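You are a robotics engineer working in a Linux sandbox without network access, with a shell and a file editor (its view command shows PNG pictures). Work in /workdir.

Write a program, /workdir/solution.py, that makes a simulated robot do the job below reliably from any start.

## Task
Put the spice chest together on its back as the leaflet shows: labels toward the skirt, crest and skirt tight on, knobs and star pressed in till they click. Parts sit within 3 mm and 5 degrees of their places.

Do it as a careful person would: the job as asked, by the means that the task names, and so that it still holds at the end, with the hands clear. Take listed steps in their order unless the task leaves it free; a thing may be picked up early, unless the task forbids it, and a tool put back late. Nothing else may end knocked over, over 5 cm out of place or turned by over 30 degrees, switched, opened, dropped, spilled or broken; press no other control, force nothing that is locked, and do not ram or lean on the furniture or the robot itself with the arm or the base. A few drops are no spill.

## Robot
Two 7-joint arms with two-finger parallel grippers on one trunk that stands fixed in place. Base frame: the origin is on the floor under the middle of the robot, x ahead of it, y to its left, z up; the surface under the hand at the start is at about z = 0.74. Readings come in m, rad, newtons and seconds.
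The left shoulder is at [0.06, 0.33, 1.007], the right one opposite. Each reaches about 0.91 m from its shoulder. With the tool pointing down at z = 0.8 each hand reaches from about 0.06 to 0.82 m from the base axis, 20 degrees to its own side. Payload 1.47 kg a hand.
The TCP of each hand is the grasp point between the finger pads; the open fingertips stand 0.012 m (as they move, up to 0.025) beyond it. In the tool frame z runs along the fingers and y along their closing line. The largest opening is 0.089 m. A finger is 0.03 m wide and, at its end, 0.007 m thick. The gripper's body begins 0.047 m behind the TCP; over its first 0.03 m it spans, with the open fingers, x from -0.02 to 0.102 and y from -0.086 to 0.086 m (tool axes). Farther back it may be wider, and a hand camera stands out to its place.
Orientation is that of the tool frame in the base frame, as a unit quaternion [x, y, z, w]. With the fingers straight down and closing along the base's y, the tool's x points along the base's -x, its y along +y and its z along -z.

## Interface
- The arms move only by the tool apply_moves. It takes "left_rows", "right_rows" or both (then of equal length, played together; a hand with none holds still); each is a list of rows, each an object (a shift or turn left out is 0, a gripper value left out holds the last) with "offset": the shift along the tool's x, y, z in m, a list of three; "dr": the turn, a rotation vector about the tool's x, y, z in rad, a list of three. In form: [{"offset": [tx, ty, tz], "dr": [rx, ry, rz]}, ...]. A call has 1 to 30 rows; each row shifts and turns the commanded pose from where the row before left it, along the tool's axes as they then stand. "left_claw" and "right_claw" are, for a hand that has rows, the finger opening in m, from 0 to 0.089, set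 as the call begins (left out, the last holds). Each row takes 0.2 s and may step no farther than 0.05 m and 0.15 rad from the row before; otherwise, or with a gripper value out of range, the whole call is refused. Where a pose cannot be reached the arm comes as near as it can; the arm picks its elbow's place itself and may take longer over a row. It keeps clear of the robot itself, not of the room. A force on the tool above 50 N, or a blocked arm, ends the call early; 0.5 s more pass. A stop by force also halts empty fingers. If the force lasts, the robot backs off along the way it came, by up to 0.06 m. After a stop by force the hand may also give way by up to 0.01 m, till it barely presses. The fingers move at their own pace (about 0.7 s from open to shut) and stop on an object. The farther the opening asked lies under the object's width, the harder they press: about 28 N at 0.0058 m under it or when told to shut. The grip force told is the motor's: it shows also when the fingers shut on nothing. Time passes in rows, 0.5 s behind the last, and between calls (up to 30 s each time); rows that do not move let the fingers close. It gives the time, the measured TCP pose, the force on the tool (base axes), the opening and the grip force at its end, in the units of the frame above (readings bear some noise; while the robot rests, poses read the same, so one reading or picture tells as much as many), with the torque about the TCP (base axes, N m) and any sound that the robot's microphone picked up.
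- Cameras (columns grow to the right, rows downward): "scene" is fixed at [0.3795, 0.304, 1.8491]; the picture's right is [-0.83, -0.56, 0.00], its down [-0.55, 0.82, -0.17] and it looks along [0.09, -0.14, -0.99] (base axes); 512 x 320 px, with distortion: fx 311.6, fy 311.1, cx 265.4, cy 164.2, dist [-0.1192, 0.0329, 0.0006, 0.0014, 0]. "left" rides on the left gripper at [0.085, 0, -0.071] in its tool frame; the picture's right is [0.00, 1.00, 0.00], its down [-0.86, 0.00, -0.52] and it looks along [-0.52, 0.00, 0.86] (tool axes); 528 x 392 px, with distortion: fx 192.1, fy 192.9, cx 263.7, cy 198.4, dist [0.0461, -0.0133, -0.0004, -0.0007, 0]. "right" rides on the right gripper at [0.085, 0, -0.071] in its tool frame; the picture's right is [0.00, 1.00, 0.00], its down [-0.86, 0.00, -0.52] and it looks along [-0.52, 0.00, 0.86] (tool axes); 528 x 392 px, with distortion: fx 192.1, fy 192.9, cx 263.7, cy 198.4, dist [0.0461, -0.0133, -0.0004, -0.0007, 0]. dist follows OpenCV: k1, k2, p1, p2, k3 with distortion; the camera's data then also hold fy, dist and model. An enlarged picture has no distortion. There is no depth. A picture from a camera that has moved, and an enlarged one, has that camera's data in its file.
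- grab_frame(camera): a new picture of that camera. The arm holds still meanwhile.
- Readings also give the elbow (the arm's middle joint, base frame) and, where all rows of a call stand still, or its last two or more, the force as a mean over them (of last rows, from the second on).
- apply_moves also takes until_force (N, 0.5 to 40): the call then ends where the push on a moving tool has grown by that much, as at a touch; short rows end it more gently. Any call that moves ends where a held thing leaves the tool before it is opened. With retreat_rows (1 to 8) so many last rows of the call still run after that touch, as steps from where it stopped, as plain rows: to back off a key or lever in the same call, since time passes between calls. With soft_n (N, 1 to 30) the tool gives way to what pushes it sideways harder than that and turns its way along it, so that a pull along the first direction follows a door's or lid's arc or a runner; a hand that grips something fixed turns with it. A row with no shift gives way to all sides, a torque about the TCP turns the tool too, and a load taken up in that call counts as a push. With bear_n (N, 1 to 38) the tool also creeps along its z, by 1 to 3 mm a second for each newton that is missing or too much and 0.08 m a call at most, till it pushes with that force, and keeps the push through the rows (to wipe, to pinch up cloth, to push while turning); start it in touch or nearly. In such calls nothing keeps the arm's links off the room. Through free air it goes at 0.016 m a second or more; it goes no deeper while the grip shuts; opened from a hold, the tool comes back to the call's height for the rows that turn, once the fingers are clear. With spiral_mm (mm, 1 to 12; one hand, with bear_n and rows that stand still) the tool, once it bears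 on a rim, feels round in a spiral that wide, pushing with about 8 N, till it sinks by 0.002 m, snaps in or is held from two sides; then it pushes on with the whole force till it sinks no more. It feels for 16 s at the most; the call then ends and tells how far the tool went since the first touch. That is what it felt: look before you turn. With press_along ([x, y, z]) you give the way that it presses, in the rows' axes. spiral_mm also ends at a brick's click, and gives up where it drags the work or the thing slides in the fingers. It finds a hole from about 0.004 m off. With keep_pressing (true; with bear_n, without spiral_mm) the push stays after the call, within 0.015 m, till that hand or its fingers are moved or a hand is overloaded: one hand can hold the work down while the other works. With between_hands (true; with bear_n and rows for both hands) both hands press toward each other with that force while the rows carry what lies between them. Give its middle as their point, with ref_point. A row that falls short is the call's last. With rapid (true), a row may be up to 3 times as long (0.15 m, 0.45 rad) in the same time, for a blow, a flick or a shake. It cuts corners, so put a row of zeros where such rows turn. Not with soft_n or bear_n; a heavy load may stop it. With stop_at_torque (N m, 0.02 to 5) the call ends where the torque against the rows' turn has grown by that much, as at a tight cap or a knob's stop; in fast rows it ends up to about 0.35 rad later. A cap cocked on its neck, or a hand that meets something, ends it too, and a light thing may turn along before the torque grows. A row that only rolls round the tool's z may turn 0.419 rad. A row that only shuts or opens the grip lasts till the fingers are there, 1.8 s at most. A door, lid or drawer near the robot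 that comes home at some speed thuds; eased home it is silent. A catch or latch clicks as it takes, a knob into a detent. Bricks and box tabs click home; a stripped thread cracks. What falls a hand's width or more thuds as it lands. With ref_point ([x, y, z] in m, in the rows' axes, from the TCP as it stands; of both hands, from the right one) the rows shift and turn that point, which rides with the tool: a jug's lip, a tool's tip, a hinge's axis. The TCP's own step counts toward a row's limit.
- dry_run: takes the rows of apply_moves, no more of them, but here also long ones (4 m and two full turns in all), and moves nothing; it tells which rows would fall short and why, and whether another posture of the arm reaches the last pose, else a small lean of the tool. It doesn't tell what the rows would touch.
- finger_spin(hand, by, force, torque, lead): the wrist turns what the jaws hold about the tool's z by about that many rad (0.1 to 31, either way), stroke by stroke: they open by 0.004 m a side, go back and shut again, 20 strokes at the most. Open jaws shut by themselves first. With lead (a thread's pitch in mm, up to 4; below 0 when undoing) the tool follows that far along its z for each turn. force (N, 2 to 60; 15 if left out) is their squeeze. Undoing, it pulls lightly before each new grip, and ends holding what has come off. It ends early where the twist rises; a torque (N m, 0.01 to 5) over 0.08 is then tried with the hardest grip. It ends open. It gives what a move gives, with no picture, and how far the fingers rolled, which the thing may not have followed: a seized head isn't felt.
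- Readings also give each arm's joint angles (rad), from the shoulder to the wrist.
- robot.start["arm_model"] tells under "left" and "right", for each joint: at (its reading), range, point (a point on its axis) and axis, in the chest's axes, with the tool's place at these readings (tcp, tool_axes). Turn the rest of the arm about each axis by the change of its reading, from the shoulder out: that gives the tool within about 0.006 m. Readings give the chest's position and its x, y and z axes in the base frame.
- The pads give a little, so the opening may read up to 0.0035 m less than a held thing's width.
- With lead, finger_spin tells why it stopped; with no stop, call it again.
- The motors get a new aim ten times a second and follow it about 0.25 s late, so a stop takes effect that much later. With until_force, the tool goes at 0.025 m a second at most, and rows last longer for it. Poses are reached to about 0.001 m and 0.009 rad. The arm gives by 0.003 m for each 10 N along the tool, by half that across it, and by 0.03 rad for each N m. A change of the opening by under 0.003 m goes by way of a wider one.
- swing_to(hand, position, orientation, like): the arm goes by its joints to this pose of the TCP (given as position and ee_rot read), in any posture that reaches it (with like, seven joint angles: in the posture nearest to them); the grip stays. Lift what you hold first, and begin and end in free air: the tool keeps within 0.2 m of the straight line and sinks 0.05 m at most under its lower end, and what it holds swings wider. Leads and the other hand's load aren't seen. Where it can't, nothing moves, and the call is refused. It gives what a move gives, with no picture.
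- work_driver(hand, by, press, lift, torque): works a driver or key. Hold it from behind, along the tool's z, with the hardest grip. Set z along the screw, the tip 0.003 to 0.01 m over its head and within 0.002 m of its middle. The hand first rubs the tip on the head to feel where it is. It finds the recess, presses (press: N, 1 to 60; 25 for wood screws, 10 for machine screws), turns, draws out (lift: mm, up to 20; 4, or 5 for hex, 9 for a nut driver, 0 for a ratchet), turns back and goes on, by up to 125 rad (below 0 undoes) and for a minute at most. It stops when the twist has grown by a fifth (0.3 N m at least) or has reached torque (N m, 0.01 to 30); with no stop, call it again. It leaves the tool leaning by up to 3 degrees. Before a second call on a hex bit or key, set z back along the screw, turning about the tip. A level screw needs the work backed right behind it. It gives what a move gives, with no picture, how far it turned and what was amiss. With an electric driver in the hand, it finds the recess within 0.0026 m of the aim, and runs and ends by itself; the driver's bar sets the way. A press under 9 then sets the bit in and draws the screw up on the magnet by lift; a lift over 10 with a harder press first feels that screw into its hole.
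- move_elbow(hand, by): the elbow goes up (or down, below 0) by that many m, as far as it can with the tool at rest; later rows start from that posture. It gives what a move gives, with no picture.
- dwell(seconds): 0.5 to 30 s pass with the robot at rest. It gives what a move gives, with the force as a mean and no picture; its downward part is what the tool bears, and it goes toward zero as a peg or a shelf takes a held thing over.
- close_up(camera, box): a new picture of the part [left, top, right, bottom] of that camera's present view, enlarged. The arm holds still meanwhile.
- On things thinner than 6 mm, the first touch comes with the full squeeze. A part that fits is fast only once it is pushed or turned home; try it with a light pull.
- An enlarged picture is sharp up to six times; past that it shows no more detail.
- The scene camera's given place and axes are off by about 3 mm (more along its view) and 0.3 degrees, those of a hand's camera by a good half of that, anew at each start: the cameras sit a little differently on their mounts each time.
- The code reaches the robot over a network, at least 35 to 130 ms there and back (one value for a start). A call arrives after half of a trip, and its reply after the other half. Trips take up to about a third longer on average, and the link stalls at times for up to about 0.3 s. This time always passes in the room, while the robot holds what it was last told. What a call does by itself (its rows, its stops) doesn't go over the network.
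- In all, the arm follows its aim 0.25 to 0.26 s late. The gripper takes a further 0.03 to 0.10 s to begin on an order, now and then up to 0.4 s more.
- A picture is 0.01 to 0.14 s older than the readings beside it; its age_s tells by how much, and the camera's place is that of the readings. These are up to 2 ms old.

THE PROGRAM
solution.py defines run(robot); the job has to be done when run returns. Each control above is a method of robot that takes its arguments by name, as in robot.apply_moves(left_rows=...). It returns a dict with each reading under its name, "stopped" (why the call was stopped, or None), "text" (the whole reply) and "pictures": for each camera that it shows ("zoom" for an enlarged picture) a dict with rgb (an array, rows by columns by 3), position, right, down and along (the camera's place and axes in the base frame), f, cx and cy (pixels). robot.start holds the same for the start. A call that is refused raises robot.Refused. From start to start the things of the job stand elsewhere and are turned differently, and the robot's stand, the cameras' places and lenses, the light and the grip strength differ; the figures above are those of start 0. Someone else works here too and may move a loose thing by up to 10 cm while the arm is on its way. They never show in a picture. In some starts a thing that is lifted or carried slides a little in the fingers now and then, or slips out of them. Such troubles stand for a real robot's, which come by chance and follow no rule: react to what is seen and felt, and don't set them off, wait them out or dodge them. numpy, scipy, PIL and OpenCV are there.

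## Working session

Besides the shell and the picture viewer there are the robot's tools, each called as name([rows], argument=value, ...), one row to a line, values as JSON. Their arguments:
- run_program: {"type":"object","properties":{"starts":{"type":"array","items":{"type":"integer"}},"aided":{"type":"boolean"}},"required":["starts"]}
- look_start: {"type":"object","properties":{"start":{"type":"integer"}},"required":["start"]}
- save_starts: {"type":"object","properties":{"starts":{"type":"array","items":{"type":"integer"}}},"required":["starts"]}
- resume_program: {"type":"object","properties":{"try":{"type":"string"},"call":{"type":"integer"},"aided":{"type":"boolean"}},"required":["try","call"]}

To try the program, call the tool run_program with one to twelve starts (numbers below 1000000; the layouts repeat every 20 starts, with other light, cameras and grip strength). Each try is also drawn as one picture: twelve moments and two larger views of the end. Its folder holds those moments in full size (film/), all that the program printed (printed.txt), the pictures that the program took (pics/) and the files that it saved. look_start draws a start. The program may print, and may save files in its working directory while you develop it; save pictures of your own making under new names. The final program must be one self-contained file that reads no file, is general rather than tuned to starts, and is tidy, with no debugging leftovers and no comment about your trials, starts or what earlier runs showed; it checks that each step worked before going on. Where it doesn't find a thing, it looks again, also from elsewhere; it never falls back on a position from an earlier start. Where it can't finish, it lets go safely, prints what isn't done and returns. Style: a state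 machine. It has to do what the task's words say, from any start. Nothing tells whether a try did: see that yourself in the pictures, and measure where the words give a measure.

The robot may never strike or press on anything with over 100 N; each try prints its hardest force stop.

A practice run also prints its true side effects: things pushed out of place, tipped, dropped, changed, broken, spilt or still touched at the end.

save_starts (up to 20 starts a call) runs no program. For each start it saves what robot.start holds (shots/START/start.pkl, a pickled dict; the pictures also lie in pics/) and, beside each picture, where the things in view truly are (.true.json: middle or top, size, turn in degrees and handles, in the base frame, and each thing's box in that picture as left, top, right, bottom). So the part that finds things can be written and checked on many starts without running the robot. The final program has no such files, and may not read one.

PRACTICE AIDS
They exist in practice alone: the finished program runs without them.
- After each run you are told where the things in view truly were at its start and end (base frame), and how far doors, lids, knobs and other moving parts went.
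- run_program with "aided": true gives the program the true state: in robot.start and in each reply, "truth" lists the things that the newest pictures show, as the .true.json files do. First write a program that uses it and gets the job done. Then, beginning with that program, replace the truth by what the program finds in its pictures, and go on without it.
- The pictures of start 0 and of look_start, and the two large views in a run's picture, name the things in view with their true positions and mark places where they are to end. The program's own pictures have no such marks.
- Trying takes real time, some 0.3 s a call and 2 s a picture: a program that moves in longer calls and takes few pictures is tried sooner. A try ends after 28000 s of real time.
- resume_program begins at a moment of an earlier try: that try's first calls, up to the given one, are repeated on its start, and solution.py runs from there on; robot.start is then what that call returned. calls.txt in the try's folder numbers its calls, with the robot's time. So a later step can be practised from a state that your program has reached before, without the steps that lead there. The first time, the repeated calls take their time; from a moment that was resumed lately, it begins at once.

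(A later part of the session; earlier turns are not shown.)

```bash
cd /workdir && cat src/00_head.py src/10_geometry.py src/20_kinematics.py src/30_shapes.py
```

```text
"""Assembles the spice chest on its back, in the order of the leaflet.

The program is a state machine (class Job). It surveys the table with the hand cameras, fits a
model of every part to the pictures, and then places one part after the other. Each step looks
again before it grips and before it lets go, and is checked before the next one begins.

Units are metres, radians and newtons. A pose is a 4 x 4 matrix in the robot's base frame.
"""
import itertools
from dataclasses import dataclass, field

import cv2
import numpy as np
from scipy import ndimage
from scipy.optimize import least_squares, linear_sum_assignment
from scipy.spatial import ConvexHull
from scipy.spatial.transform import Rotation

MM = 0.001
DEG = np.pi / 180
TABLE = 0.74
X, Y, Z = np.eye(3)


# ---------------------------------------------------------------------------------------------
# Geometry
# ---------------------------------------------------------------------------------------------

def pose(position=(0, 0, 0), rotation=np.eye(3)):
    """Pose or poses from positions (..., 3) and rotation matrices (..., 3, 3)."""
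    position, rotation = np.asarray(position, float), np.asarray(rotation, float)
    result = np.zeros(np.broadcast_shapes(position.shape[:-1], rotation.shape[:-2]) + (4, 4))
    result[..., :3, :3], result[..., :3, 3], result[..., 3, 3] = rotation, position, 1
    return result


def shift(x=0.0, y=0.0, z=0.0):
    return pose(np.stack(np.broadcast_arrays(x, y, z), -1))


def turn(axis, angle):
    """Pose or poses that turn about a unit axis through the origin."""
    angle = np.asarray(angle, float)[..., None, None]
    cross = np.cross(np.eye(3), axis)
    return pose(rotation=np.eye(3) + np.sin(angle) * cross + (1 - np.cos(angle)) * cross @ cross)


def twist(vector):
    """Pose or poses from six numbers: a shift and a rotation vector."""
    vector = np.asarray(vector, float)
    rotation = Rotation.from_rotvec(vector[..., 3:].reshape(-1, 3)).as_matrix()
    return pose(vector[..., :3], rotation.reshape(vector.shape[:-1] + (3, 3)))


def untwist(frame):
    vector = Rotation.from_matrix(frame[..., :3, :3].reshape(-1, 3, 3)).as_rotvec()
    return np.concatenate([frame[..., :3, 3], vector.reshape(frame.shape[:-2] + (3,))], -1)


def inverse(frame):
    back = np.swapaxes(frame[..., :3, :3], -1, -2)
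    return pose(-(back @ frame[..., :3, 3:])[..., 0], back)


def rotate(frame, vectors):
    return vectors @ np.swapaxes(frame[..., :3, :3], -1, -2)


def place(frame, points):
    """Points (n, 3) of a frame, or of many frames, in the frame's parent."""
    return rotate(frame, points) + frame[..., None, :3, 3]


def product(*stacks):
    """All products of one pose from each stack, as one stack."""
    result = np.eye(4)[None]
    for stack in stacks:
        result = (result[:, None] @ np.reshape(stack, (1, -1, 4, 4))).reshape(-1, 4, 4)
    return result


def norm(vectors):
    return np.linalg.norm(vectors, axis=-1)


def unit(vectors):
    return vectors / np.maximum(norm(vectors), 1e-12)[..., None]


def wrap(angle):
    return (angle + np.pi) % (2 * np.pi) - np.pi


def round_the_clock(count):
    return turn(Z, np.arange(count) * 2 * np.pi / count)


def raised(frame, height):
    return shift(z=height) @ frame


def apart(a, b):
    """Distance and angle between poses."""
    trace = np.einsum('...ij,...ij->...', a[..., :3, :3], b[..., :3, :3])
    return norm(a[..., :3, 3] - b[..., :3, 3]), np.arccos(np.clip((trace - 1) / 2, -1, 1))


def lean(frame):
    """Angle between a frame's z axis and the vertical."""
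    return np.arccos(np.clip(frame[..., 2, 2], -1, 1))


DOWN = turn(X, np.pi)


# ---------------------------------------------------------------------------------------------
# Kinematics
# ---------------------------------------------------------------------------------------------

class Chain:
    """Forward and inverse kinematics of one arm, for stacks of postures or poses."""

    JOINT_MARGIN = 0.15
    WRIST_REACH = 0.638

    def __init__(self, start, side):
        model = start['arm_model'][side]
        chest = pose(start['chest position'], np.transpose(start['chest axes']))
        self.at = np.array(model['at'])
        self.limits = np.array(model['range']).T
        self.points = place(chest, np.array(model['point']))
        self.axes = unit(rotate(chest, np.array(model['axis'])))
        axes = Rotation.from_matrix(np.transpose(model['tool_axes'])).as_matrix()
        self.tool = chest @ pose(model['tcp'], axes)
        self.shoulder = self.points[0]
        self.sense = np.sign(self.axes[0, 2])

    def forward(self, joints):
        """Tool poses, and the points and axes of all joints."""
        frame, points, axes = np.eye(4), [], []
        for i, (point, axis) in enumerate(zip(self.points, self.axes)):
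            frame = frame @ pose(point) @ turn(axis, joints[..., i] - self.at[i]) @ pose(-point)
            points.append(frame[..., :3, :3] @ point + frame[..., :3, 3])
            axes.append(frame[..., :3, :3] @ axis)
        return frame @ self.tool, np.stack(points, -2), np.stack(axes, -2)

    def stretch(self, tools):
        """Rough distance from the shoulder to the wrist, as a share of what the arm can span."""
        along = tools[..., :3, 2]
        flange = tools[..., :3, 3] - 0.247 * along - self.shoulder
        forearm = unit(flange) - 0.35 * Z
        outward = unit(forearm - np.sum(forearm * along, -1, keepdims=True) * along)
        return norm(flange - 0.076 * outward) / self.WRIST_REACH

    def solve(self, tools):
        """Postures with the elbow up for a stack of tool poses, and which of them are good."""
        offset = tools[:, :3, 3] - self.shoulder
        azimuth = np.arctan2(offset[:, 1], offset[:, 0])
        side = tools[:, :3, 1]
        yaw = np.arctan2(side[:, 0], -side[:, 1])
        outward = np.sum(tools[:, :2, 2] * unit(offset[:, :2]), -1)
        joints = np.zeros((len(tools), 7))
        joints[:, 0] = self.sense * azimuth
        joints[:, 3] = 1.2
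        joints[:, 5] = 1.2 - 1.5 * np.arcsin(np.clip(outward, -1, 1))
        joints[:, 6] = -self.sense * wrap(yaw - azimuth)
        upright = np.array([0, 0, 0.5, 0, 0.15, 0, 0])
        for step in range(22):
            tool, points, axes = self.forward(joints)
            spin = untwist(tools @ inverse(tool))[:, 3:]
            error = np.concatenate([tools[:, :3, 3] - tool[:, :3, 3], 0.3 * spin], -1)
            rows = np.concatenate([np.cross(axes, tool[:, None, :3, 3] - points), 0.3 * axes], -1)
            columns = np.swapaxes(rows, 1, 2)
            pull = -upright * joints * (step < 16)
            wanted = error[..., None] - columns @ pull[..., None]
            change = pull + (rows @ np.linalg.solve(columns @ rows + 1e-4 * np.eye(6), wanted))[..., 0]
            joints += change / np.maximum(1, np.abs(change).max(-1, keepdims=True) / 0.4)
        joints[:, 6] = wrap(joints[:, 6])
        inside = (joints > self.limits[0] + self.JOINT_MARGIN) & (joints < self.limits[1] - self.JOINT_MARGIN)
        span = norm(points[:, 4] - self.shoulder)
        good = (inside.all(-1) & (norm(error) < 0.5 * MM) & (span < self.WRIST_REACH) & (span > 0.19)
                & (np.abs(joints[:, 2]) < 0.9) & (np.abs(joints[:, 4]) < 1.9))
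        return joints, good


# ---------------------------------------------------------------------------------------------
# Shapes: everything is a union of convex solids, written down in millimetres
# ---------------------------------------------------------------------------------------------

class Solid:
    """The convex hull of some points. A decal is only a mark on another solid's surface."""

    def __init__(self, points, colour, decal=False):
        self.hull = ConvexHull(np.asarray(points, float) * MM)
        self.planes = np.unique(self.hull.equations.round(6), axis=0)
        self.colour, self.decal = colour, decal

    def contains(self, points):
        return (points @ self.planes[:, :3].T + self.planes[:, 3] < 1e-6).all(-1)

    def edges(self, spacing):
        """Rows of point, tangent and the normals of the two faces that meet there."""
        hull, rows = self.hull, []
        for face, neighbours in enumerate(hull.neighbors):
            for corner, other in enumerate(neighbours):
                first, second = hull.equations[[face, other], :3]
                if face < other and first @ second < 0.9999:
                    a, b = hull.points[np.delete(hull.simplices[face], corner)]
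                    count = int(norm(b - a) / spacing + 0.7)
                    rows += [[a + (b - a) * (i + 0.5) / count, unit(b - a), first, second] for i in range(count)]
        return np.reshape(rows, (-1, 4, 3))

    def faces(self, area, random):
        """Rows of point and normal, each for that much of the surface."""
        corners = self.hull.points[self.hull.simplices]
        sizes = norm(np.cross(corners[:, 1] - corners[:, 0], corners[:, 2] - corners[:, 0])) / 2
        face = np.searchsorted(np.cumsum(sizes), np.arange(area / 2, sizes.sum(), area))
        points = np.einsum('nk,nkj->nj', random.dirichlet(np.ones(3), len(face)), corners[face])
        return np.stack([points, self.hull.equations[face, :3]], 1)


def box(x, y, z, colour, decal=False):
    """A box from three ranges; a single number stands for the range from minus to plus that."""
    ranges = [(-r, r) if np.isscalar(r) else r for r in (x, y, z)]
    return Solid(list(itertools.product(*ranges)), colour, decal)


def prism(outline, z, colour):
    return Solid([(x, y, height) for x, y in outline for height in z], colour)


def lathe(profile, colour, centre=(0, 0, 0), axes=(X, Y, Z), sides=20, decal=False):
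    """A solid of revolution from (radius, height) pairs."""
    angles = np.arange(sides) * 2 * np.pi / sides
    points = [(r * np.cos(a), r * np.sin(a), height) for r, height in profile for a in angles]
    return Solid(np.array(points) @ np.array(axes) + centre, colour, decal)


def hole(x, y, z, radius):
    return lathe([(radius, 0), (radius, 0.2)], 'any', (x, y, z), sides=10, decal=True)


class Body:
    """A union of solids that rays can be cast at."""

    def __init__(self, solids):
        bulk = [solid for solid in solids if not solid.decal]
        self.planes = np.concatenate([solid.planes for solid in bulk]).astype(np.float32)
        self.first_plane = np.cumsum([0] + [len(solid.planes) for solid in bulk[:-1]])
        self.tints = np.array([COLOUR[solid.colour] for solid in bulk])
        points = np.concatenate([solid.hull.points for solid in bulk])
        self.corners = points[ConvexHull(points).vertices]
        self.middle = (points.min(0) + points.max(0)) / 2
        self.radius = norm(points - self.middle).max()

    def pierce(self, origins, directions, margin=0.0):
        """Where each ray enters each solid (grown by the margin); infinite where it misses."""
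        normals = self.planes[:, :3].T
        height = np.float32(origins) @ normals + (self.planes[:, 3] - np.float32(margin))
        rate = np.float32(directions) @ normals
        rate = np.where(np.abs(rate) < 1e-7, np.float32(1e-7), rate)
        at = -height / rate
        enter = np.maximum.reduceat(np.where(rate < 0, at, -np.inf), self.first_plane, -1)
        leave = np.minimum.reduceat(np.where(rate > 0, at, np.inf), self.first_plane, -1)
        return np.where((enter < leave) & (leave > 0), enter, np.inf)

    def shows(self, points, eye):
        """Which points of its surface the body doesn't hide from the eye."""
        return np.isinf(self.pierce(points, eye - points, -0.15 * MM)).all(-1)


class Shape(Body):
    """A body with the samples that it is recognised by. Its first solid has its main colour."""

    def __init__(self, solids, spacing):
        super().__init__(solids)
        self.colour = solids[0].colour
        random = np.random.default_rng(0)
        area = sum(solid.hull.area for solid in solids) / 500
        edges, faces = [], []
        for solid in solids:
            others = [other for other in solids if other is not solid]

            def in_the_open(points):
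                return ~np.any([other.contains(points) for other in others] + [np.zeros(len(points), bool)], 0)

            rows = solid.edges(spacing * MM)
            point, _, first, second = np.swapaxes(rows, 0, 1)
            edges.append(rows[in_the_open(point + 0.1 * MM * (first - 0.3 * second))
                              & in_the_open(point + 0.1 * MM * (second - 0.3 * first))])
            rows = solid.faces(area, random)
            faces.append(rows[in_the_open(rows[:, 0] + 0.1 * MM * rows[:, 1])])
        tints = [COLOUR[solid.colour] for solid in solids]
        self.edges, self.edge_tints = np.concatenate(edges), np.repeat(tints, [len(rows) for rows in edges])
        self.faces, self.face_tints = np.concatenate(faces), np.repeat(tints, [len(rows) for rows in faces])
        self.sharp = np.sum(self.edges[:, 2] * self.edges[:, 3], -1) < 0.9
        self.heart = self.faces[self.face_tints == COLOUR[self.colour], 0].mean(0)


# Colours as (log brightness, log red over green, log blue over green), less those of the table
# top: mean and spread.
PALETTE = {
    'table': ((-0.15, 0.00, 0.00), (0.35, 0.045, 0.045)),
    'dark': ((-0.95, 0.19, -0.11), (0.30, 0.060, 0.060)),
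    'wood': ((-0.10, 0.40, -0.44), (0.35, 0.060, 0.090)),
    'red': ((-0.50, 1.00, -0.19), (0.30, 0.150, 0.100)),
    'yellow': ((-0.15, 0.44, -0.97), (0.30, 0.070, 0.150)),
    'green': ((-0.27, -0.04, -0.36), (0.30, 0.060, 0.070)),
    'blue': ((-0.42, -0.11, 0.32), (0.30, 0.080, 0.080)),
    'cream': ((0.25, 0.22, -0.24), (0.30, 0.050, 0.060)),
    'brown': ((-0.48, 0.47, -0.35), (0.25, 0.060, 0.060)),
    'paper': ((0.40, 0.15, -0.07), (0.30, 0.050, 0.050)),
}
COLOUR = {name: index for index, name in enumerate([*PALETTE, 'any'])}

CASE_TOP = 62 * MM
CASE_FLOOR = 6 * MM
CASE_SIDE, CASE_INSIDE = 65 * MM, 50 * MM
GROOVE = 31.7 * MM
CELL_X, CELL_Y = 63.4 * MM, 26.5 * MM
DRAWER_HEIGHT = 68 * MM
BOARD_THICKNESS = 16 * MM
PEG = 8 * MM


def case_shape():
    solids = [box(102.5, 65, (0, 6), 'dark')]
    for s in (-1, 1):
        solids += [box(102.5, (53 * s, 65 * s), (6, 62), 'dark'), box((94.8 * s, 102.5 * s), 53, (6, 62), 'dark')]
        solids += [box(x, (50 * s, 53 * s), (6, 61.7), 'dark') for x in ((-94.8, -35.1), 28.3, (35.1, 94.8))]
        solids += [box((91.8 * s, 94.8 * s), y, (6, 61.7), 'dark') for y in ((-50, -3.4), (3.4, 50))]
    return Shape(solids, 6)


def long_divider_shape():
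    teeth = [box(x, 3, (28, 56), 'wood') for x in ((-94, -35.3), 28.1, (35.3, 94))]
    return Shape([box(94, 3, (0, 28), 'wood')] + teeth, 4)


def short_divider_shape():
    legs = [box((3.5 * s, 53 * s), 3, (0, 28), 'wood') for s in (-1, 1)]
    return Shape([box(53, 3, (28, 56), 'wood')] + legs, 3)


CREST_OUTLINE = [(0, 55.5), (5, 55), (10, 53.7), (20, 49), (40, 35), (50, 29), (60, 25), (68, 24), (80, 26.3),
                 (102.5, 31.2)]
SKIRT_OUTLINE = [(0, 32.7), (5, 31.3), (15, 24.5), (20, 22), (27, 21), (40, 22.3), (60, 26.5), (80, 32), (92, 34.3),
                 (102.5, 35)]


def board_shape(profile, marks=()):
    """A crest or skirt from one half of its outline; the origin is mid the edge with the dowels."""
    outline = [(-x, y) for x, y in profile[:0:-1]] + profile
    strips = [prism([(a[0], 0), (b[0], 0), b, a], (0, 16), 'dark') for a, b in zip(outline, outline[1:])]
    dowels = [lathe([(3.1, 0), (3.1, 8.5), (2, 10)], 'wood', (x, 0, 8), (X, Z, -Y), sides=12) for x in (-64, 64)]
    return Shape(strips + dowels + list(marks), 4)


def drawer_shape(colour):
    """A drawer on its back, with the label toward its -y."""
    tray = [(s * (27.9 - inset), y, z) for s in (-1, 1) for inset, z in ((2.2, 0), (0, 4.5), (0, 56))
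            for y in (-22.7 + inset, 20.7 - inset)]
    rails = [box((24 * s, 27.9 * s), (20.7, 22.7), (12, 56), 'wood') for s in (-1, 1)]
    marks = [box(20, (-22.2, -11.2), (68, 68.2), 'cream', decal=True), hole(0, 4, 68, 5)]
    return Shape([box(30, 25, (56, 68), colour), Solid(tray, 'wood')] + rails + marks, 3)


def peg_solid():
    return lathe([(2.3, 0), (3.4, 1.5), (3.4, 8)], 'wood', sides=12)


def knob_shape():
    head = lathe([(5.5, 12.5), (9.7, 16), (9.7, 24.5), (6, 28)], 'dark')
    return Shape([head, lathe([(6.75, 8), (5.5, 12.5)], 'dark'), peg_solid()], 1.5)


def star_shape():
    outline = [(r * np.sin(a), r * np.cos(a)) for r, a in zip([21, 9.5] * 5, np.arange(10) * 36 * DEG)]
    points = [prism([outline[i - 1], outline[i], outline[i + 1]], (8, 20), 'cream') for i in range(0, 10, 2)]
    return Shape([prism(outline[1::2], (8, 20), 'cream')] + points + [peg_solid()], 1.8)


RACK_SLOTS = (44, 0, -44)


def rack_shape(filled):
    """The dividers' rack, with the long divider in its first slot if it is filled."""
    solids = [box(40, 58, (0, 8), 'wood')]
    for slot, half in zip(RACK_SLOTS, (94, 53, 53)):
        solids += [box(40, (slot + 3.5 * s, slot + 11 * s), (8, 22), 'wood') for s in (-1, 1)]
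        solids += [box(half, (slot - 3, slot + 3), (8, 64), 'wood')] * filled
    return Shape(solids, 6)


STAND_HOLES = [(0, 75)] + [(x, y) for y in (8, -40, -88) for x in (25, -25)]
STAND_TOP = 18 * MM


def stand_shape():
    return Shape([box(42, 110, (0, 18), 'wood')] + [hole(x, y, 18, 4) for x, y in STAND_HOLES], 4)


def leaflet_shape():
    """The leaflet leans back from its foot, toward its +x."""
    return Shape([Solid([(x, y, z) for y in (-210, 210) for x, z in ((0, 0), (136, 278), (150, 0))], 'paper')], 15)


def fingertip(width):
    """How far the fingertips stand beyond the TCP at that opening."""
    return np.sqrt(0.056 ** 2 - (width / 2 - 0.009) ** 2) - 0.031


def finger_solids(width):
    pad, tip = width / 2 / MM, fingertip(width) / MM
    solids = []
    for s in (-1, 1):
        knuckle = [(x, s * y, z) for x in (-11, 11) for y in (pad, pad + 17) for z in (tip - 55, tip - 40)]
        link = [(x, s * y, z) for x in (-14, 14) for y, z in ((50 + 0.82 * pad, tip - 63), (50 + 0.82 * pad, tip - 75), (30, -70))]
        solids += [box(16, (s * pad, s * (pad + 7)), (tip - 40, tip), 'any'),
                   box(7.5, (s * pad, s * (pad + 13)), (tip - 45, tip - 10), 'any'), Solid(knuckle + link, 'any')]
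    return solids


def palm_solids():
    return [box(21, 50, (-75, -47), 'any'), box(34, 52, (-150, -75), 'any'), box((68, 103), 18, (-90, -53), 'any'),
            box((30, 100), 20, (-150, -90), 'any'), lathe([(45, -150), (48, -290)], 'any', sides=8)]


class Hand(Body):
    """The gripper with its camera at one opening, and points on it for checking clearances."""

    known = {}

    def __init__(self, width):
        fingers, palm = finger_solids(width), palm_solids()
        super().__init__(fingers + palm)
        self.finger_points = self.wire(fingers, 6 * MM)
        self.palm_points = self.wire(palm, 18 * MM)

    @staticmethod
    def wire(solids, spacing):
        return np.concatenate([np.r_[solid.edges(spacing)[:, 0], solid.hull.points] for solid in solids])

    @classmethod
    def at(cls, width):
        key = round(width / MM)
        if key not in cls.known:
            cls.known[key] = cls(key * MM)
        return cls.known[key]
```

```bash
cd /workdir && cat src/40_vision.py src/45_calibration.py src/50_arm.py
```

```text
# ---------------------------------------------------------------------------------------------
# Vision
# ---------------------------------------------------------------------------------------------

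TONE_LOW, TONE_STEP, TONE_BINS = np.array([-2.2, -0.5, -1.5]), np.array([0.1, 0.03, 0.035]), (32, 62, 62)


def colour_table():
    """For each bin of tones: how well it agrees with each colour of the palette, from -1 to 1."""
    tones = TONE_LOW + (np.indices(TONE_BINS).reshape(3, -1).T + 0.5) * TONE_STEP
    distance = np.stack([norm((tones - mean) / spread) for mean, spread in PALETTE.values()], -1)
    nearest = np.minimum(distance.min(-1, keepdims=True), 3.5)
    agreement = np.clip(1 - (distance - nearest) / 1.2, -1, 1)
    return np.c_[agreement, np.zeros(len(tones))].astype(np.float32)


AGREEMENT = colour_table()


def tones_of(rgb):
    mix = np.array([[1 / 3, 1 / 3, 1 / 3], [1, -1, 0], [0, -1, 1]], np.float32)
    return cv2.transform(np.log(rgb.astype(np.float32) + 6), mix)


def sample(image, pixels):
    """Interpolated values of an image at pixels (n, m, 2)."""
    return cv2.remap(image, np.float32(pixels), None, cv2.INTER_LINEAR, borderMode=cv2.BORDER_REPLICATE)


@dataclass
class Lens:
    """What is learnt about a camera: how it really sits on its mount, and how it sees the table top."""
    error: np.ndarray = field(default_factory=lambda: np.eye(4))
    table: np.ndarray = field(default_factory=lambda: np.array([4.7, -0.17, 0.09]))


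class View:
    """One picture with its camera, and the robot's own bodies as they stood at the time."""

    COARSE = 4

    def __init__(self, picture, lens, robot_bodies):
        self.rgb, self.lens, self.robot_bodies = picture['rgb'], lens, robot_bodies
        axes = np.c_[picture['right'], picture['down'], picture['along']]
        self.given = pose(picture['position'], Rotation.from_matrix(axes).as_matrix())
        self.focal = np.array([picture['f'], picture.get('fy', picture['f'])])
        self.centre = np.array([picture['cx'], picture['cy']])
        self.distortion = np.array(picture.get('dist', np.zeros(5)), float)
        self.size = np.array(self.rgb.shape[1::-1])
        self.cache = {}

    @property
    def frame(self):
        return self.given @ self.lens.error

    def remember(self, key, make):
        if key not in self.cache:
            self.cache[key] = make()
        return self.cache[key]

    def project(self, points):
        """Pixels of points, and which of them lie in the picture."""
        frame = self.frame
        local = (points - frame[:3, 3]) @ frame[:3, :3]
        depth = np.maximum(local[..., 2], 1e-3)
        x, y = np.clip(local[..., 0] / depth, -1.6, 1.6), np.clip(local[..., 1] / depth, -1.6, 1.6)
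        if self.distortion.any():
            k1, k2, p1, p2, k3 = self.distortion
            r = x * x + y * y
            gain = 1 + r * (k1 + r * (k2 + r * k3)) + 2 * (p1 * y + p2 * x)
            x, y = x * gain + p2 * r, y * gain + p1 * r
        u, v = x * self.focal[0] + self.centre[0], y * self.focal[1] + self.centre[1]
        inside = (local[..., 2] > 0.02) & (u > 1) & (v > 1) & (u < self.size[0] - 2) & (v < self.size[1] - 2)
        return np.stack([u, v], -1), inside

    def local_rays(self, pixels):
        matrix = np.array([[self.focal[0], 0, self.centre[0]], [0, self.focal[1], self.centre[1]], [0, 0, 1]])
        flat = cv2.undistortPoints(np.reshape(pixels, (-1, 1, 2)).astype(float), matrix, self.distortion)
        return unit(np.c_[flat[:, 0], np.ones(len(flat))]).reshape(np.shape(pixels)[:-1] + (3,))

    def grain(self, point):
        """The size of a pixel at that point."""
        return abs((point - self.frame[:3, 3]) @ self.frame[:3, 2]) / self.focal[0]

    def tones(self):
        return cv2.GaussianBlur(tones_of(self.rgb), (0, 0), 0.7)

    def table_tones(self, expected, tolerance):
        """The tones of those pixels that probably show the table top."""
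        tones = tones_of(self.rgb[:self.size[1] * 3 // 4:5, ::5]).reshape(-1, 3)
        return tones[(np.abs(tones - expected) < (0.9, tolerance, tolerance)).all(-1)]

    def bins(self):
        """Each pixel's row in the table of colours."""
        def make():
            table = self.table_tones(self.lens.table, 0.06)
            level = np.percentile(table[:, 0], 60) if len(table) > 400 else self.lens.table[0]
            reference = np.r_[np.clip(level, self.lens.table[0] - 0.2, self.lens.table[0] + 0.4), self.lens.table[1:]]
            index = ((self.tones() - np.float32(reference + TONE_LOW)) / np.float32(TONE_STEP)).astype(np.int32)
            return np.ravel_multi_index(np.moveaxis(index, -1, 0), TONE_BINS, mode='clip').astype(np.int32)
        return self.remember('bins', make)

    def layer(self, body, frame):
        """A coarse rendering of one body: its window in the picture, distances and colours."""
        def make():
            grid = np.stack(np.meshgrid(*[np.arange(0, n, self.COARSE) + 1.5 for n in self.size]), -1)
            rays = self.remember('rays', lambda: np.float32(self.local_rays(grid)))
            eye = inverse(frame) @ self.frame
            towards = (body.middle - eye[:3, 3]) @ eye[:3, :3]
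            cone = np.sqrt(1 - (body.radius / norm(towards)) ** 2) if norm(towards) > body.radius else -1
            cells = np.flatnonzero(rays @ unit(towards) > cone)
            hits = body.pierce(eye[:3, 3], rotate(eye, rays.reshape(-1, 3)[cells]))
            hits[hits < 0] = np.inf
            met = np.isfinite(hits).any(-1)
            return cells[met], hits[met].min(-1), body.tints[hits[met].argmin(-1)]
        return self.remember((body, frame.tobytes()), make)

    def backdrop(self, others):
        """Coarse pictures of the distance to, and the colour of, the robot and other known things."""
        shape = tuple(-(-self.size[::-1] // self.COARSE))
        distance, tint = np.full(shape, 9.0, np.float32), np.full(shape, -1)
        for body, frame in self.robot_bodies + others:
            cells, near, colours = self.layer(body, frame)
            front = near < distance.flat[cells]
            distance.flat[cells[front]], tint.flat[cells[front]] = near[front], colours[front]
        return cv2.erode(distance, np.ones((3, 3), np.uint8)), tint


class Sight:
    """A view as it is used to find one thing among known others."""

    def __init__(self, view, others):
        self.view, self.eye = view, view.frame[:3, 3]
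        self.distance, self.tint = view.backdrop(others)

    def lookup(self, points):
        """For points: pixel rows and columns, whether they can be seen, and the colour known behind."""
        pixels, inside = self.view.project(points)
        column, row = np.moveaxis(np.where(inside[..., None], pixels + 0.5, 0).astype(int), -1, 0)
        cell = row // View.COARSE, column // View.COARSE
        return row, column, inside & (norm(points - self.eye) < self.distance[cell] + 4 * MM), self.tint[cell]

    def agreement(self, points, tints):
        """How well the colours at points agree with those given, and where that says anything."""
        row, column, seen, behind = self.lookup(points)
        telling = seen & (behind != tints)
        return AGREEMENT[self.view.bins()[row, column], tints] * telling, telling

    def coverage(self, shape, poses):
        """For each pose, roughly: the agreeing less the disagreeing share of the surface."""
        eyes = place(inverse(poses), self.eye[None])
        faces, tints = shape.faces[::3], shape.face_tints[::3]
        facing = np.maximum(np.sum(unit(eyes - shape.middle) * faces[:, 1], -1), 0)
        return np.average(self.agreement(place(poses, faces[:, 0]), tints)[0], -1, facing + 1e-6)

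    def visible_edges(self, shape, frame):
        """The edge samples that the shape doesn't hide itself, and which of all are on an outline."""
        eye = place(inverse(frame), self.eye[None])[0]
        point, tangent, first, second = np.swapaxes(shape.edges, 0, 1)
        outline = np.sum((eye - point) * first, -1) * np.sum((eye - point) * second, -1) < 0
        chosen = np.flatnonzero((outline | shape.sharp) & (norm(np.cross(unit(eye - point), tangent)) > 0.3))
        return chosen[shape.shows(point[chosen], eye)], outline

    def probes(self, shape, frame):
        """Points of the shape that should show a colour (weight over 0) and points round it that should not."""
        eye = place(inverse(frame), self.eye[None])[0]
        facing = np.sum(unit(eye - shape.faces[:, 0]) * shape.faces[:, 1], -1)
        faces = np.flatnonzero(facing > 0.1)
        faces = faces[shape.shows(shape.faces[faces, 0], eye)]
        edges, outline = self.visible_edges(shape, frame)
        edges = edges[outline[edges]][::2]
        point, tangent, first, second = np.swapaxes(shape.edges[edges], 0, 1)
        out = unit(np.cross(point - eye, tangent))
        out *= np.sign(np.sum(out * (first + second), -1, keepdims=True)) * (1.2 * MM + 0.02 * shape.radius)
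        rim = np.isinf(shape.pierce(eye, point + out - eye)).all(-1)
        band = np.full(rim.sum(), 0.5 / max(rim.sum(), 1))
        return (np.concatenate([shape.faces[faces, 0], (point - out)[rim], (point + out)[rim]]),
                np.concatenate([shape.face_tints[faces], shape.edge_tints[edges][rim], shape.edge_tints[edges][rim]]),
                np.concatenate([facing[faces] / facing[faces].sum(), band, -band]))

    def colour_match(self, shape, frame):
        """The agreeing less the disagreeing share of the visible surface, and the share that tells anything."""
        points, tints, weights = self.probes(shape, frame)
        agreement, telling = self.agreement(place(frame, points), tints)
        return agreement @ np.maximum(weights, 0) / 1.5, telling @ np.maximum(weights, 0) / 1.5

    def edge_profiles(self, shape, frame, reach):
        """The visible edge points, the way across each, and the picture's edges along that way."""
        chosen, outline = self.visible_edges(shape, frame)
        point, tangent = shape.edges[:, 0], shape.edges[:, 1]
        world = place(frame, point)
        chosen = chosen[self.lookup(world[chosen])[2]]
        if len(chosen) < 6:
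            return None
        world, tangent = world[chosen], rotate(frame, tangent[chosen])
        across = unit(np.cross(world - self.eye, tangent))
        grain = max(self.view.grain(world.mean(0)), reach / 14)
        offsets = np.linspace(-1, 1, 41) * (reach + 2 * grain)
        line = world[:, None] + offsets[:, None] * across[:, None]
        tones = self.view.remember('tones', self.view.tones)
        profile = np.mean([sample(tones, self.view.project(line + s * grain * tangent[:, None])[0])
                           for s in (-0.8, 0.8)], 0)
        width = 0.6 * grain / (offsets[1] - offsets[0])
        slope = ndimage.gaussian_filter1d(profile, width, axis=1, order=1, mode='nearest') * 3.5 * width
        step = norm(slope * (1, 1.6, 1.6))
        peak = (step >= ndimage.maximum_filter1d(step, 3, axis=1)) & (np.abs(offsets) < offsets[-1] - grain)
        strength = peak * step ** 2 / (step ** 2 + 0.07 ** 2)
        rise, bend = np.gradient(step, axis=1), np.diff(step, 2, axis=1, prepend=0, append=0)
        fine = np.clip(-rise / np.minimum(bend, -1e-6), -0.5, 0.5) * (offsets[1] - offsets[0])
        return point[chosen], world, across, offsets + fine, strength, outline[chosen], np.full(len(chosen), grain)


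@dataclass
class Fit:
    """A pose, with the share of the outline found in the pictures and the agreement of the colours."""
    frame: np.ndarray
    outline: float = 0.0
    colour: float = 0.0

    @property
    def merit(self):
        return self.outline + 0.4 * self.colour


def about(centre, axes, change):
    """The motion that shifts and turns by the change, in these axes and about this centre."""
    pivot = pose(centre, axes)
    return pivot @ twist(change) @ inverse(pivot)


def fit_edges(shape, frame, sights, axes, slack, reaches=(4 * MM, 1.5 * MM)):
    """Moves a pose, by about the slack (six numbers in those axes), till the shape's edges lie on the pictures'."""
    start, change, outline_found = frame, np.zeros(6), 0.0
    centre = place(start, shape.middle[None])[0]
    for reach in reaches:
        profiles = [found for found in (sight.edge_profiles(shape, frame, reach) for sight in sights) if found]
        if not profiles:
            return Fit(start)
        point, origin, across, offsets, strength, outline, grain = map(np.concatenate, zip(*profiles))
        finest = np.maximum(0.3 * MM, 0.55 * grain)
        for share in (0.7, 0.5, 0.35, 0.25, 0.15, 0.1, 0.1):
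            world = place(frame, point)
            miss = offsets - np.sum((world - origin) * across, -1, keepdims=True)
            spread = np.maximum(share * reach, finest)
            pull = strength * np.exp(-0.5 * (miss / spread[:, None]) ** 2)
            mass = pull.sum(-1) + 1e-9
            weight = mass / (mass + 0.3) * np.where(outline, 1, 0.5) / (3 * finest) ** 2
            rows = np.c_[across @ axes, np.cross(world - centre, across) @ axes]
            normal = rows.T @ (weight[:, None] * rows) + np.diag(slack ** -2.0)
            change += np.linalg.solve(normal, rows.T @ (weight * np.sum(pull * miss, -1) / mass) - change / slack ** 2)
            frame = about(centre, axes, change) @ start
        found = np.max(strength * np.exp(-0.5 * (miss / (1.6 * finest[:, None])) ** 2), -1)
        outline_found = np.average(found, weights=np.where(outline, 1, 0.3))
    agreeing, telling = np.sum([sight.colour_match(shape, frame) for sight in sights], 0)
    return Fit(frame, outline_found, agreeing / (telling + 0.05))


def distinct(shape, poses, scores, count, spacing):
    """The best of the poses, leaving out those that bring the shape near to where a better one has it."""
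    marks = place(poses, shape.middle + shape.radius * np.array([X, Y, Z, -X]) * 0.7)
    chosen, scores = [], scores.copy()
    while len(chosen) < count and np.isfinite(scores.max()):
        chosen.append(scores.argmax())
        scores[norm(marks - marks[chosen[-1]]).max(-1) < spacing] = -np.inf
    return poses[chosen]


def match_colours(shape, poses, sights, axes, free, step, count):
    """Climbs from the best of the poses, along three free motions, to where the colours agree most."""
    moves = np.zeros((27, 6))
    moves[:, free] = list(itertools.product((0, -1, 1), repeat=3))
    moves[:, 3:] /= shape.radius
    steps = step * 0.65 ** np.arange(max(2, np.log(0.9 * MM / step) / np.log(0.65)))
    rough = np.sum([sight.coverage(shape, poses) for sight in sights], 0)
    peaks, heights = [], []
    for frame in distinct(shape, poses, rough, 2 * count, 1.5 * step):
        for i, size in enumerate(steps):
            if i % 3 == 0:
                probes = [sight.probes(shape, frame) for sight in sights]
            tried = about(place(frame, shape.middle[None])[0], axes, moves * size) @ frame
            scores = np.sum([sight.agreement(place(tried, points), tints)[0] @ weights
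                             for sight, (points, tints, weights) in zip(sights, probes)], 0)
            frame = tried[scores.argmax()]
        peaks.append(frame)
        heights.append(scores.max())
    return distinct(shape, np.array(peaks), np.array(heights), count, 3 * MM)


def learn_table_colour(lens, views):
    for tolerance in (0.15, 0.08, 0.05):
        tones = np.concatenate([view.table_tones(lens.table, tolerance) for view in views])
        if len(tones) > 1000:
            lens.table = np.median(tones, 0)


def table_matches(views):
    """Marks on the table top found in two views each: rows of the two views' numbers and the two pixels."""
    half, search = 13, 15
    middle = np.mean([view.frame[:2, 3] for view in views], 0)
    steps = np.arange(-380, 380) * MM
    plane = np.stack(np.broadcast_arrays(middle[0] + steps, middle[1] + steps[:, None], TABLE), -1)
    photos, masks = [], []
    for view in views:
        pixels = view.project(plane)[0]
        light = sample(view.tones()[..., 0], pixels)
        photos.append(cv2.GaussianBlur(light, (0, 0), 1.0) - cv2.GaussianBlur(light, (0, 0), 4.0))
        steep = norm(plane[..., :2] - view.frame[:2, 3]) < 1.3 * (view.frame[2, 3] - TABLE)
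        bare = np.uint8((Sight(view, []).agreement(plane, COLOUR['table'])[0] > 0) & steep)
        bare = cv2.morphologyEx(bare, cv2.MORPH_CLOSE, np.ones((9, 9), np.uint8))
        bare[:half + search], bare[-half - search:], bare[:, :half + search], bare[:, -half - search:] = 0, 0, 0, 0
        masks.append(cv2.erode(bare, np.ones((2 * half + 7,) * 2, np.uint8)))
    matches = []
    for a, b in itertools.permutations(range(len(views)), 2):
        marks = cv2.goodFeaturesToTrack(photos[a], 40, 0.03, 14, mask=masks[a] & masks[b], blockSize=9)
        for u, v in [] if marks is None else marks[:, 0].astype(int):
            reach = half + search
            likeness = cv2.matchTemplate(photos[b][v - reach:v + reach + 1, u - reach:u + reach + 1],
                                         photos[a][v - half:v + half + 1, u - half:u + half + 1], cv2.TM_CCOEFF_NORMED)
            row, column = np.unravel_index(likeness.argmax(), likeness.shape)
            if likeness.max() < 0.7 or not (0 < row < 2 * search and 0 < column < 2 * search):
                continue
            lines = likeness[row, column - 1:column + 2], likeness[row - 1:row + 2, column]
            fine = [(low - high) / (2 * (low - 2 * top + high) - 1e-9) for low, top, high in lines]
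            moved = plane[v, u] + np.r_[np.array([column, row]) - search + fine, 0] * MM
            matches.append([a, b, *views[a].project(plane[v, u])[0], *views[b].project(moved)[0]])
    return np.reshape(matches, (-1, 6))


def calibrate(lens, views):
    """Finds how a hand camera sits on its mount, so that its views agree about the table top. Tells if they do."""
    learn_table_colour(lens, views)
    matches = table_matches(views)
    if len(matches) < 30:
        return False
    given = np.array([view.given for view in views])[matches[:, :2].astype(int)]
    rays = np.array([[views[int(a)].local_rays(pixels[:2]), views[int(b)].local_rays(pixels[2:])]
                     for a, b, *pixels in matches])

    def disagreement(error):
        frames = given @ twist(error * MM)
        way = np.einsum('...ij,...j->...i', frames[..., :3, :3], rays)
        spots = frames[..., :2, 3] + way[..., :2] * (TABLE - frames[..., 2, 3:]) / way[..., 2:]
        return np.r_[(spots[:, 0] - spots[:, 1]).ravel() / MM, 0.05 * error]

    error = np.zeros(6)
    for scale in (2.0, 0.35):
        result = least_squares(disagreement, error, loss='cauchy', f_scale=scale)
        error = result.x
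    lens.error = twist(error * MM)
    for view in views:
        view.cache.clear()
    return np.median(np.abs(result.fun)) < 0.5


# ---------------------------------------------------------------------------------------------
# The robot
# ---------------------------------------------------------------------------------------------

class Setback(Exception):
    """A step didn't go as it should; the state machine takes stock and tries again."""


class Arm:
    """One arm: its latest readings, the pose that it was last told to take, and its plain moves."""

    WIDEST = 0.089
    ROW_TIME = 0.2

    def __init__(self, rig, side, start):
        self.rig, self.side = rig, side
        self.chain = Chain(start, side)
        self.lens = Lens()
        self.mounts = []
        self.read(start)
        self.aim = self.tool

    def read(self, reply):
        side = self.side
        self.tool = pose(reply[side + '_position'], Rotation.from_quat(reply[side + '_ee_rot']).as_matrix())
        self.joints = np.array(reply[side + '_joint angles'])
        self.width = reply[side + '_grip_width']
        self.force = np.array(reply[side + '_ft_force'])
        self.torque = np.array(reply[side + '_torque'])

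    def line(self, target, speed, turning=0.6):
        """The poses, one for each row, on the straight way to the target."""
        step = untwist(inverse(self.aim) @ target)
        count = max(1, int(np.ceil(max(norm(step[:3]) / speed, norm(step[3:]) / turning) / self.ROW_TIME)))
        return self.aim @ twist(np.outer(np.arange(1, count + 1) / count, step))

    def play(self, path, claw=None, **options):
        """Goes through the poses. Tells why it was stopped, if it was."""
        if claw is not None:
            options[self.side + '_claw'] = float(np.clip(claw, 0, self.WIDEST))
        for first in range(0, len(path), 30):
            poses = np.concatenate([[self.aim], path[first:first + 30]])
            steps = untwist(inverse(poses[:-1]) @ poses[1:]).round(7)
            rows = [{'offset': step[:3].tolist(), 'dr': step[3:].tolist()} for step in steps]
            reply = self.rig.call('apply_moves', **{self.side + '_rows': rows}, **options)
            astray = reply['stopped'] or 'out of reach' in reply['text']
            self.aim = self.tool if astray else poses[-1]
            if reply['stopped']:
                return reply['stopped']
        return None

    def glide(self, target, speed=0.15, claw=None):
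        """Goes straight through free air."""
        stopped = self.play(self.line(target, speed), claw)
        if stopped:
            raise Setback(f'the {self.side} arm was stopped: {stopped}')

    def feel(self, target, force, speed=0.025):
        """Goes straight and slowly till it meets that force. Tells whether it was stopped."""
        return bool(self.play(self.line(target, speed), until_force=force))

    def grip(self, width):
        self.play(self.aim[None], claw=width)

    def swing(self, target, joints):
        """Goes by the joints. Tells whether the robot took the order."""
        orientation = Rotation.from_matrix(target[:3, :3]).as_quat()
        try:
            reply = self.rig.call('swing_to', hand=self.side, position=target[:3, 3].tolist(),
                                  orientation=orientation.tolist(), like=joints.tolist())
        except self.rig.robot.Refused:
            return False
        self.aim = self.tool if reply['stopped'] else target
        if reply['stopped']:
            raise Setback(f'the {self.side} arm was stopped: {reply["stopped"]}')
        return True

    def view(self, picture):
        """A view from a picture of this hand's camera, whose place tells the tool's pose more finely."""
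        view = View(picture, self.lens, [])
        if len(self.mounts) < 30:
            self.mounts.append(inverse(self.tool) @ view.given)
        mount = self.mounts[0] @ twist(untwist(inverse(self.mounts[0]) @ np.array(self.mounts)).mean(0))
        self.tool = view.given @ inverse(mount)
        view.robot_bodies = [(Hand.at(arm.width), arm.tool) for arm in self.rig.arms]
        self.mount = mount
        return view

    def look(self, points=None):
        """A new view; enlarged round the points, if that is worth while."""
        if points is not None:
            whole = View(self.rig.start['pictures'][self.side], self.lens, [])
            whole.given = self.tool @ self.mount
            pixels, inside = whole.project(points)
            if inside.any():
                pixels = np.clip(pixels, 0, whole.size)
                half = max(np.max((np.ptp(pixels, axis=0) / 2 + 8) / whole.size), 0.13) * whole.size
                if half[0] < 0.42 * whole.size[0]:
                    middle = np.clip((pixels.min(0) + pixels.max(0)) / 2, half, whole.size - half)
                    corners = np.r_[middle - half, middle + half].round().astype(int).tolist()
                    return self.view(self.rig.robot.close_up(camera=self.side, box=corners)['pictures']['zoom'])
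        return self.view(self.rig.robot.grab_frame(camera=self.side)['pictures'][self.side])


class Rig:
    """The robot with its two arms."""

    def __init__(self, robot):
        self.robot, self.start = robot, robot.start
        self.arms = self.left, self.right = [Arm(self, side, robot.start) for side in ('left', 'right')]

    def call(self, control, **arguments):
        reply = getattr(self.robot, control)(**arguments)
        for arm in self.arms:
            arm.read(reply)
        return reply

    def other(self, arm):
        return self.right if arm is self.left else self.left
```

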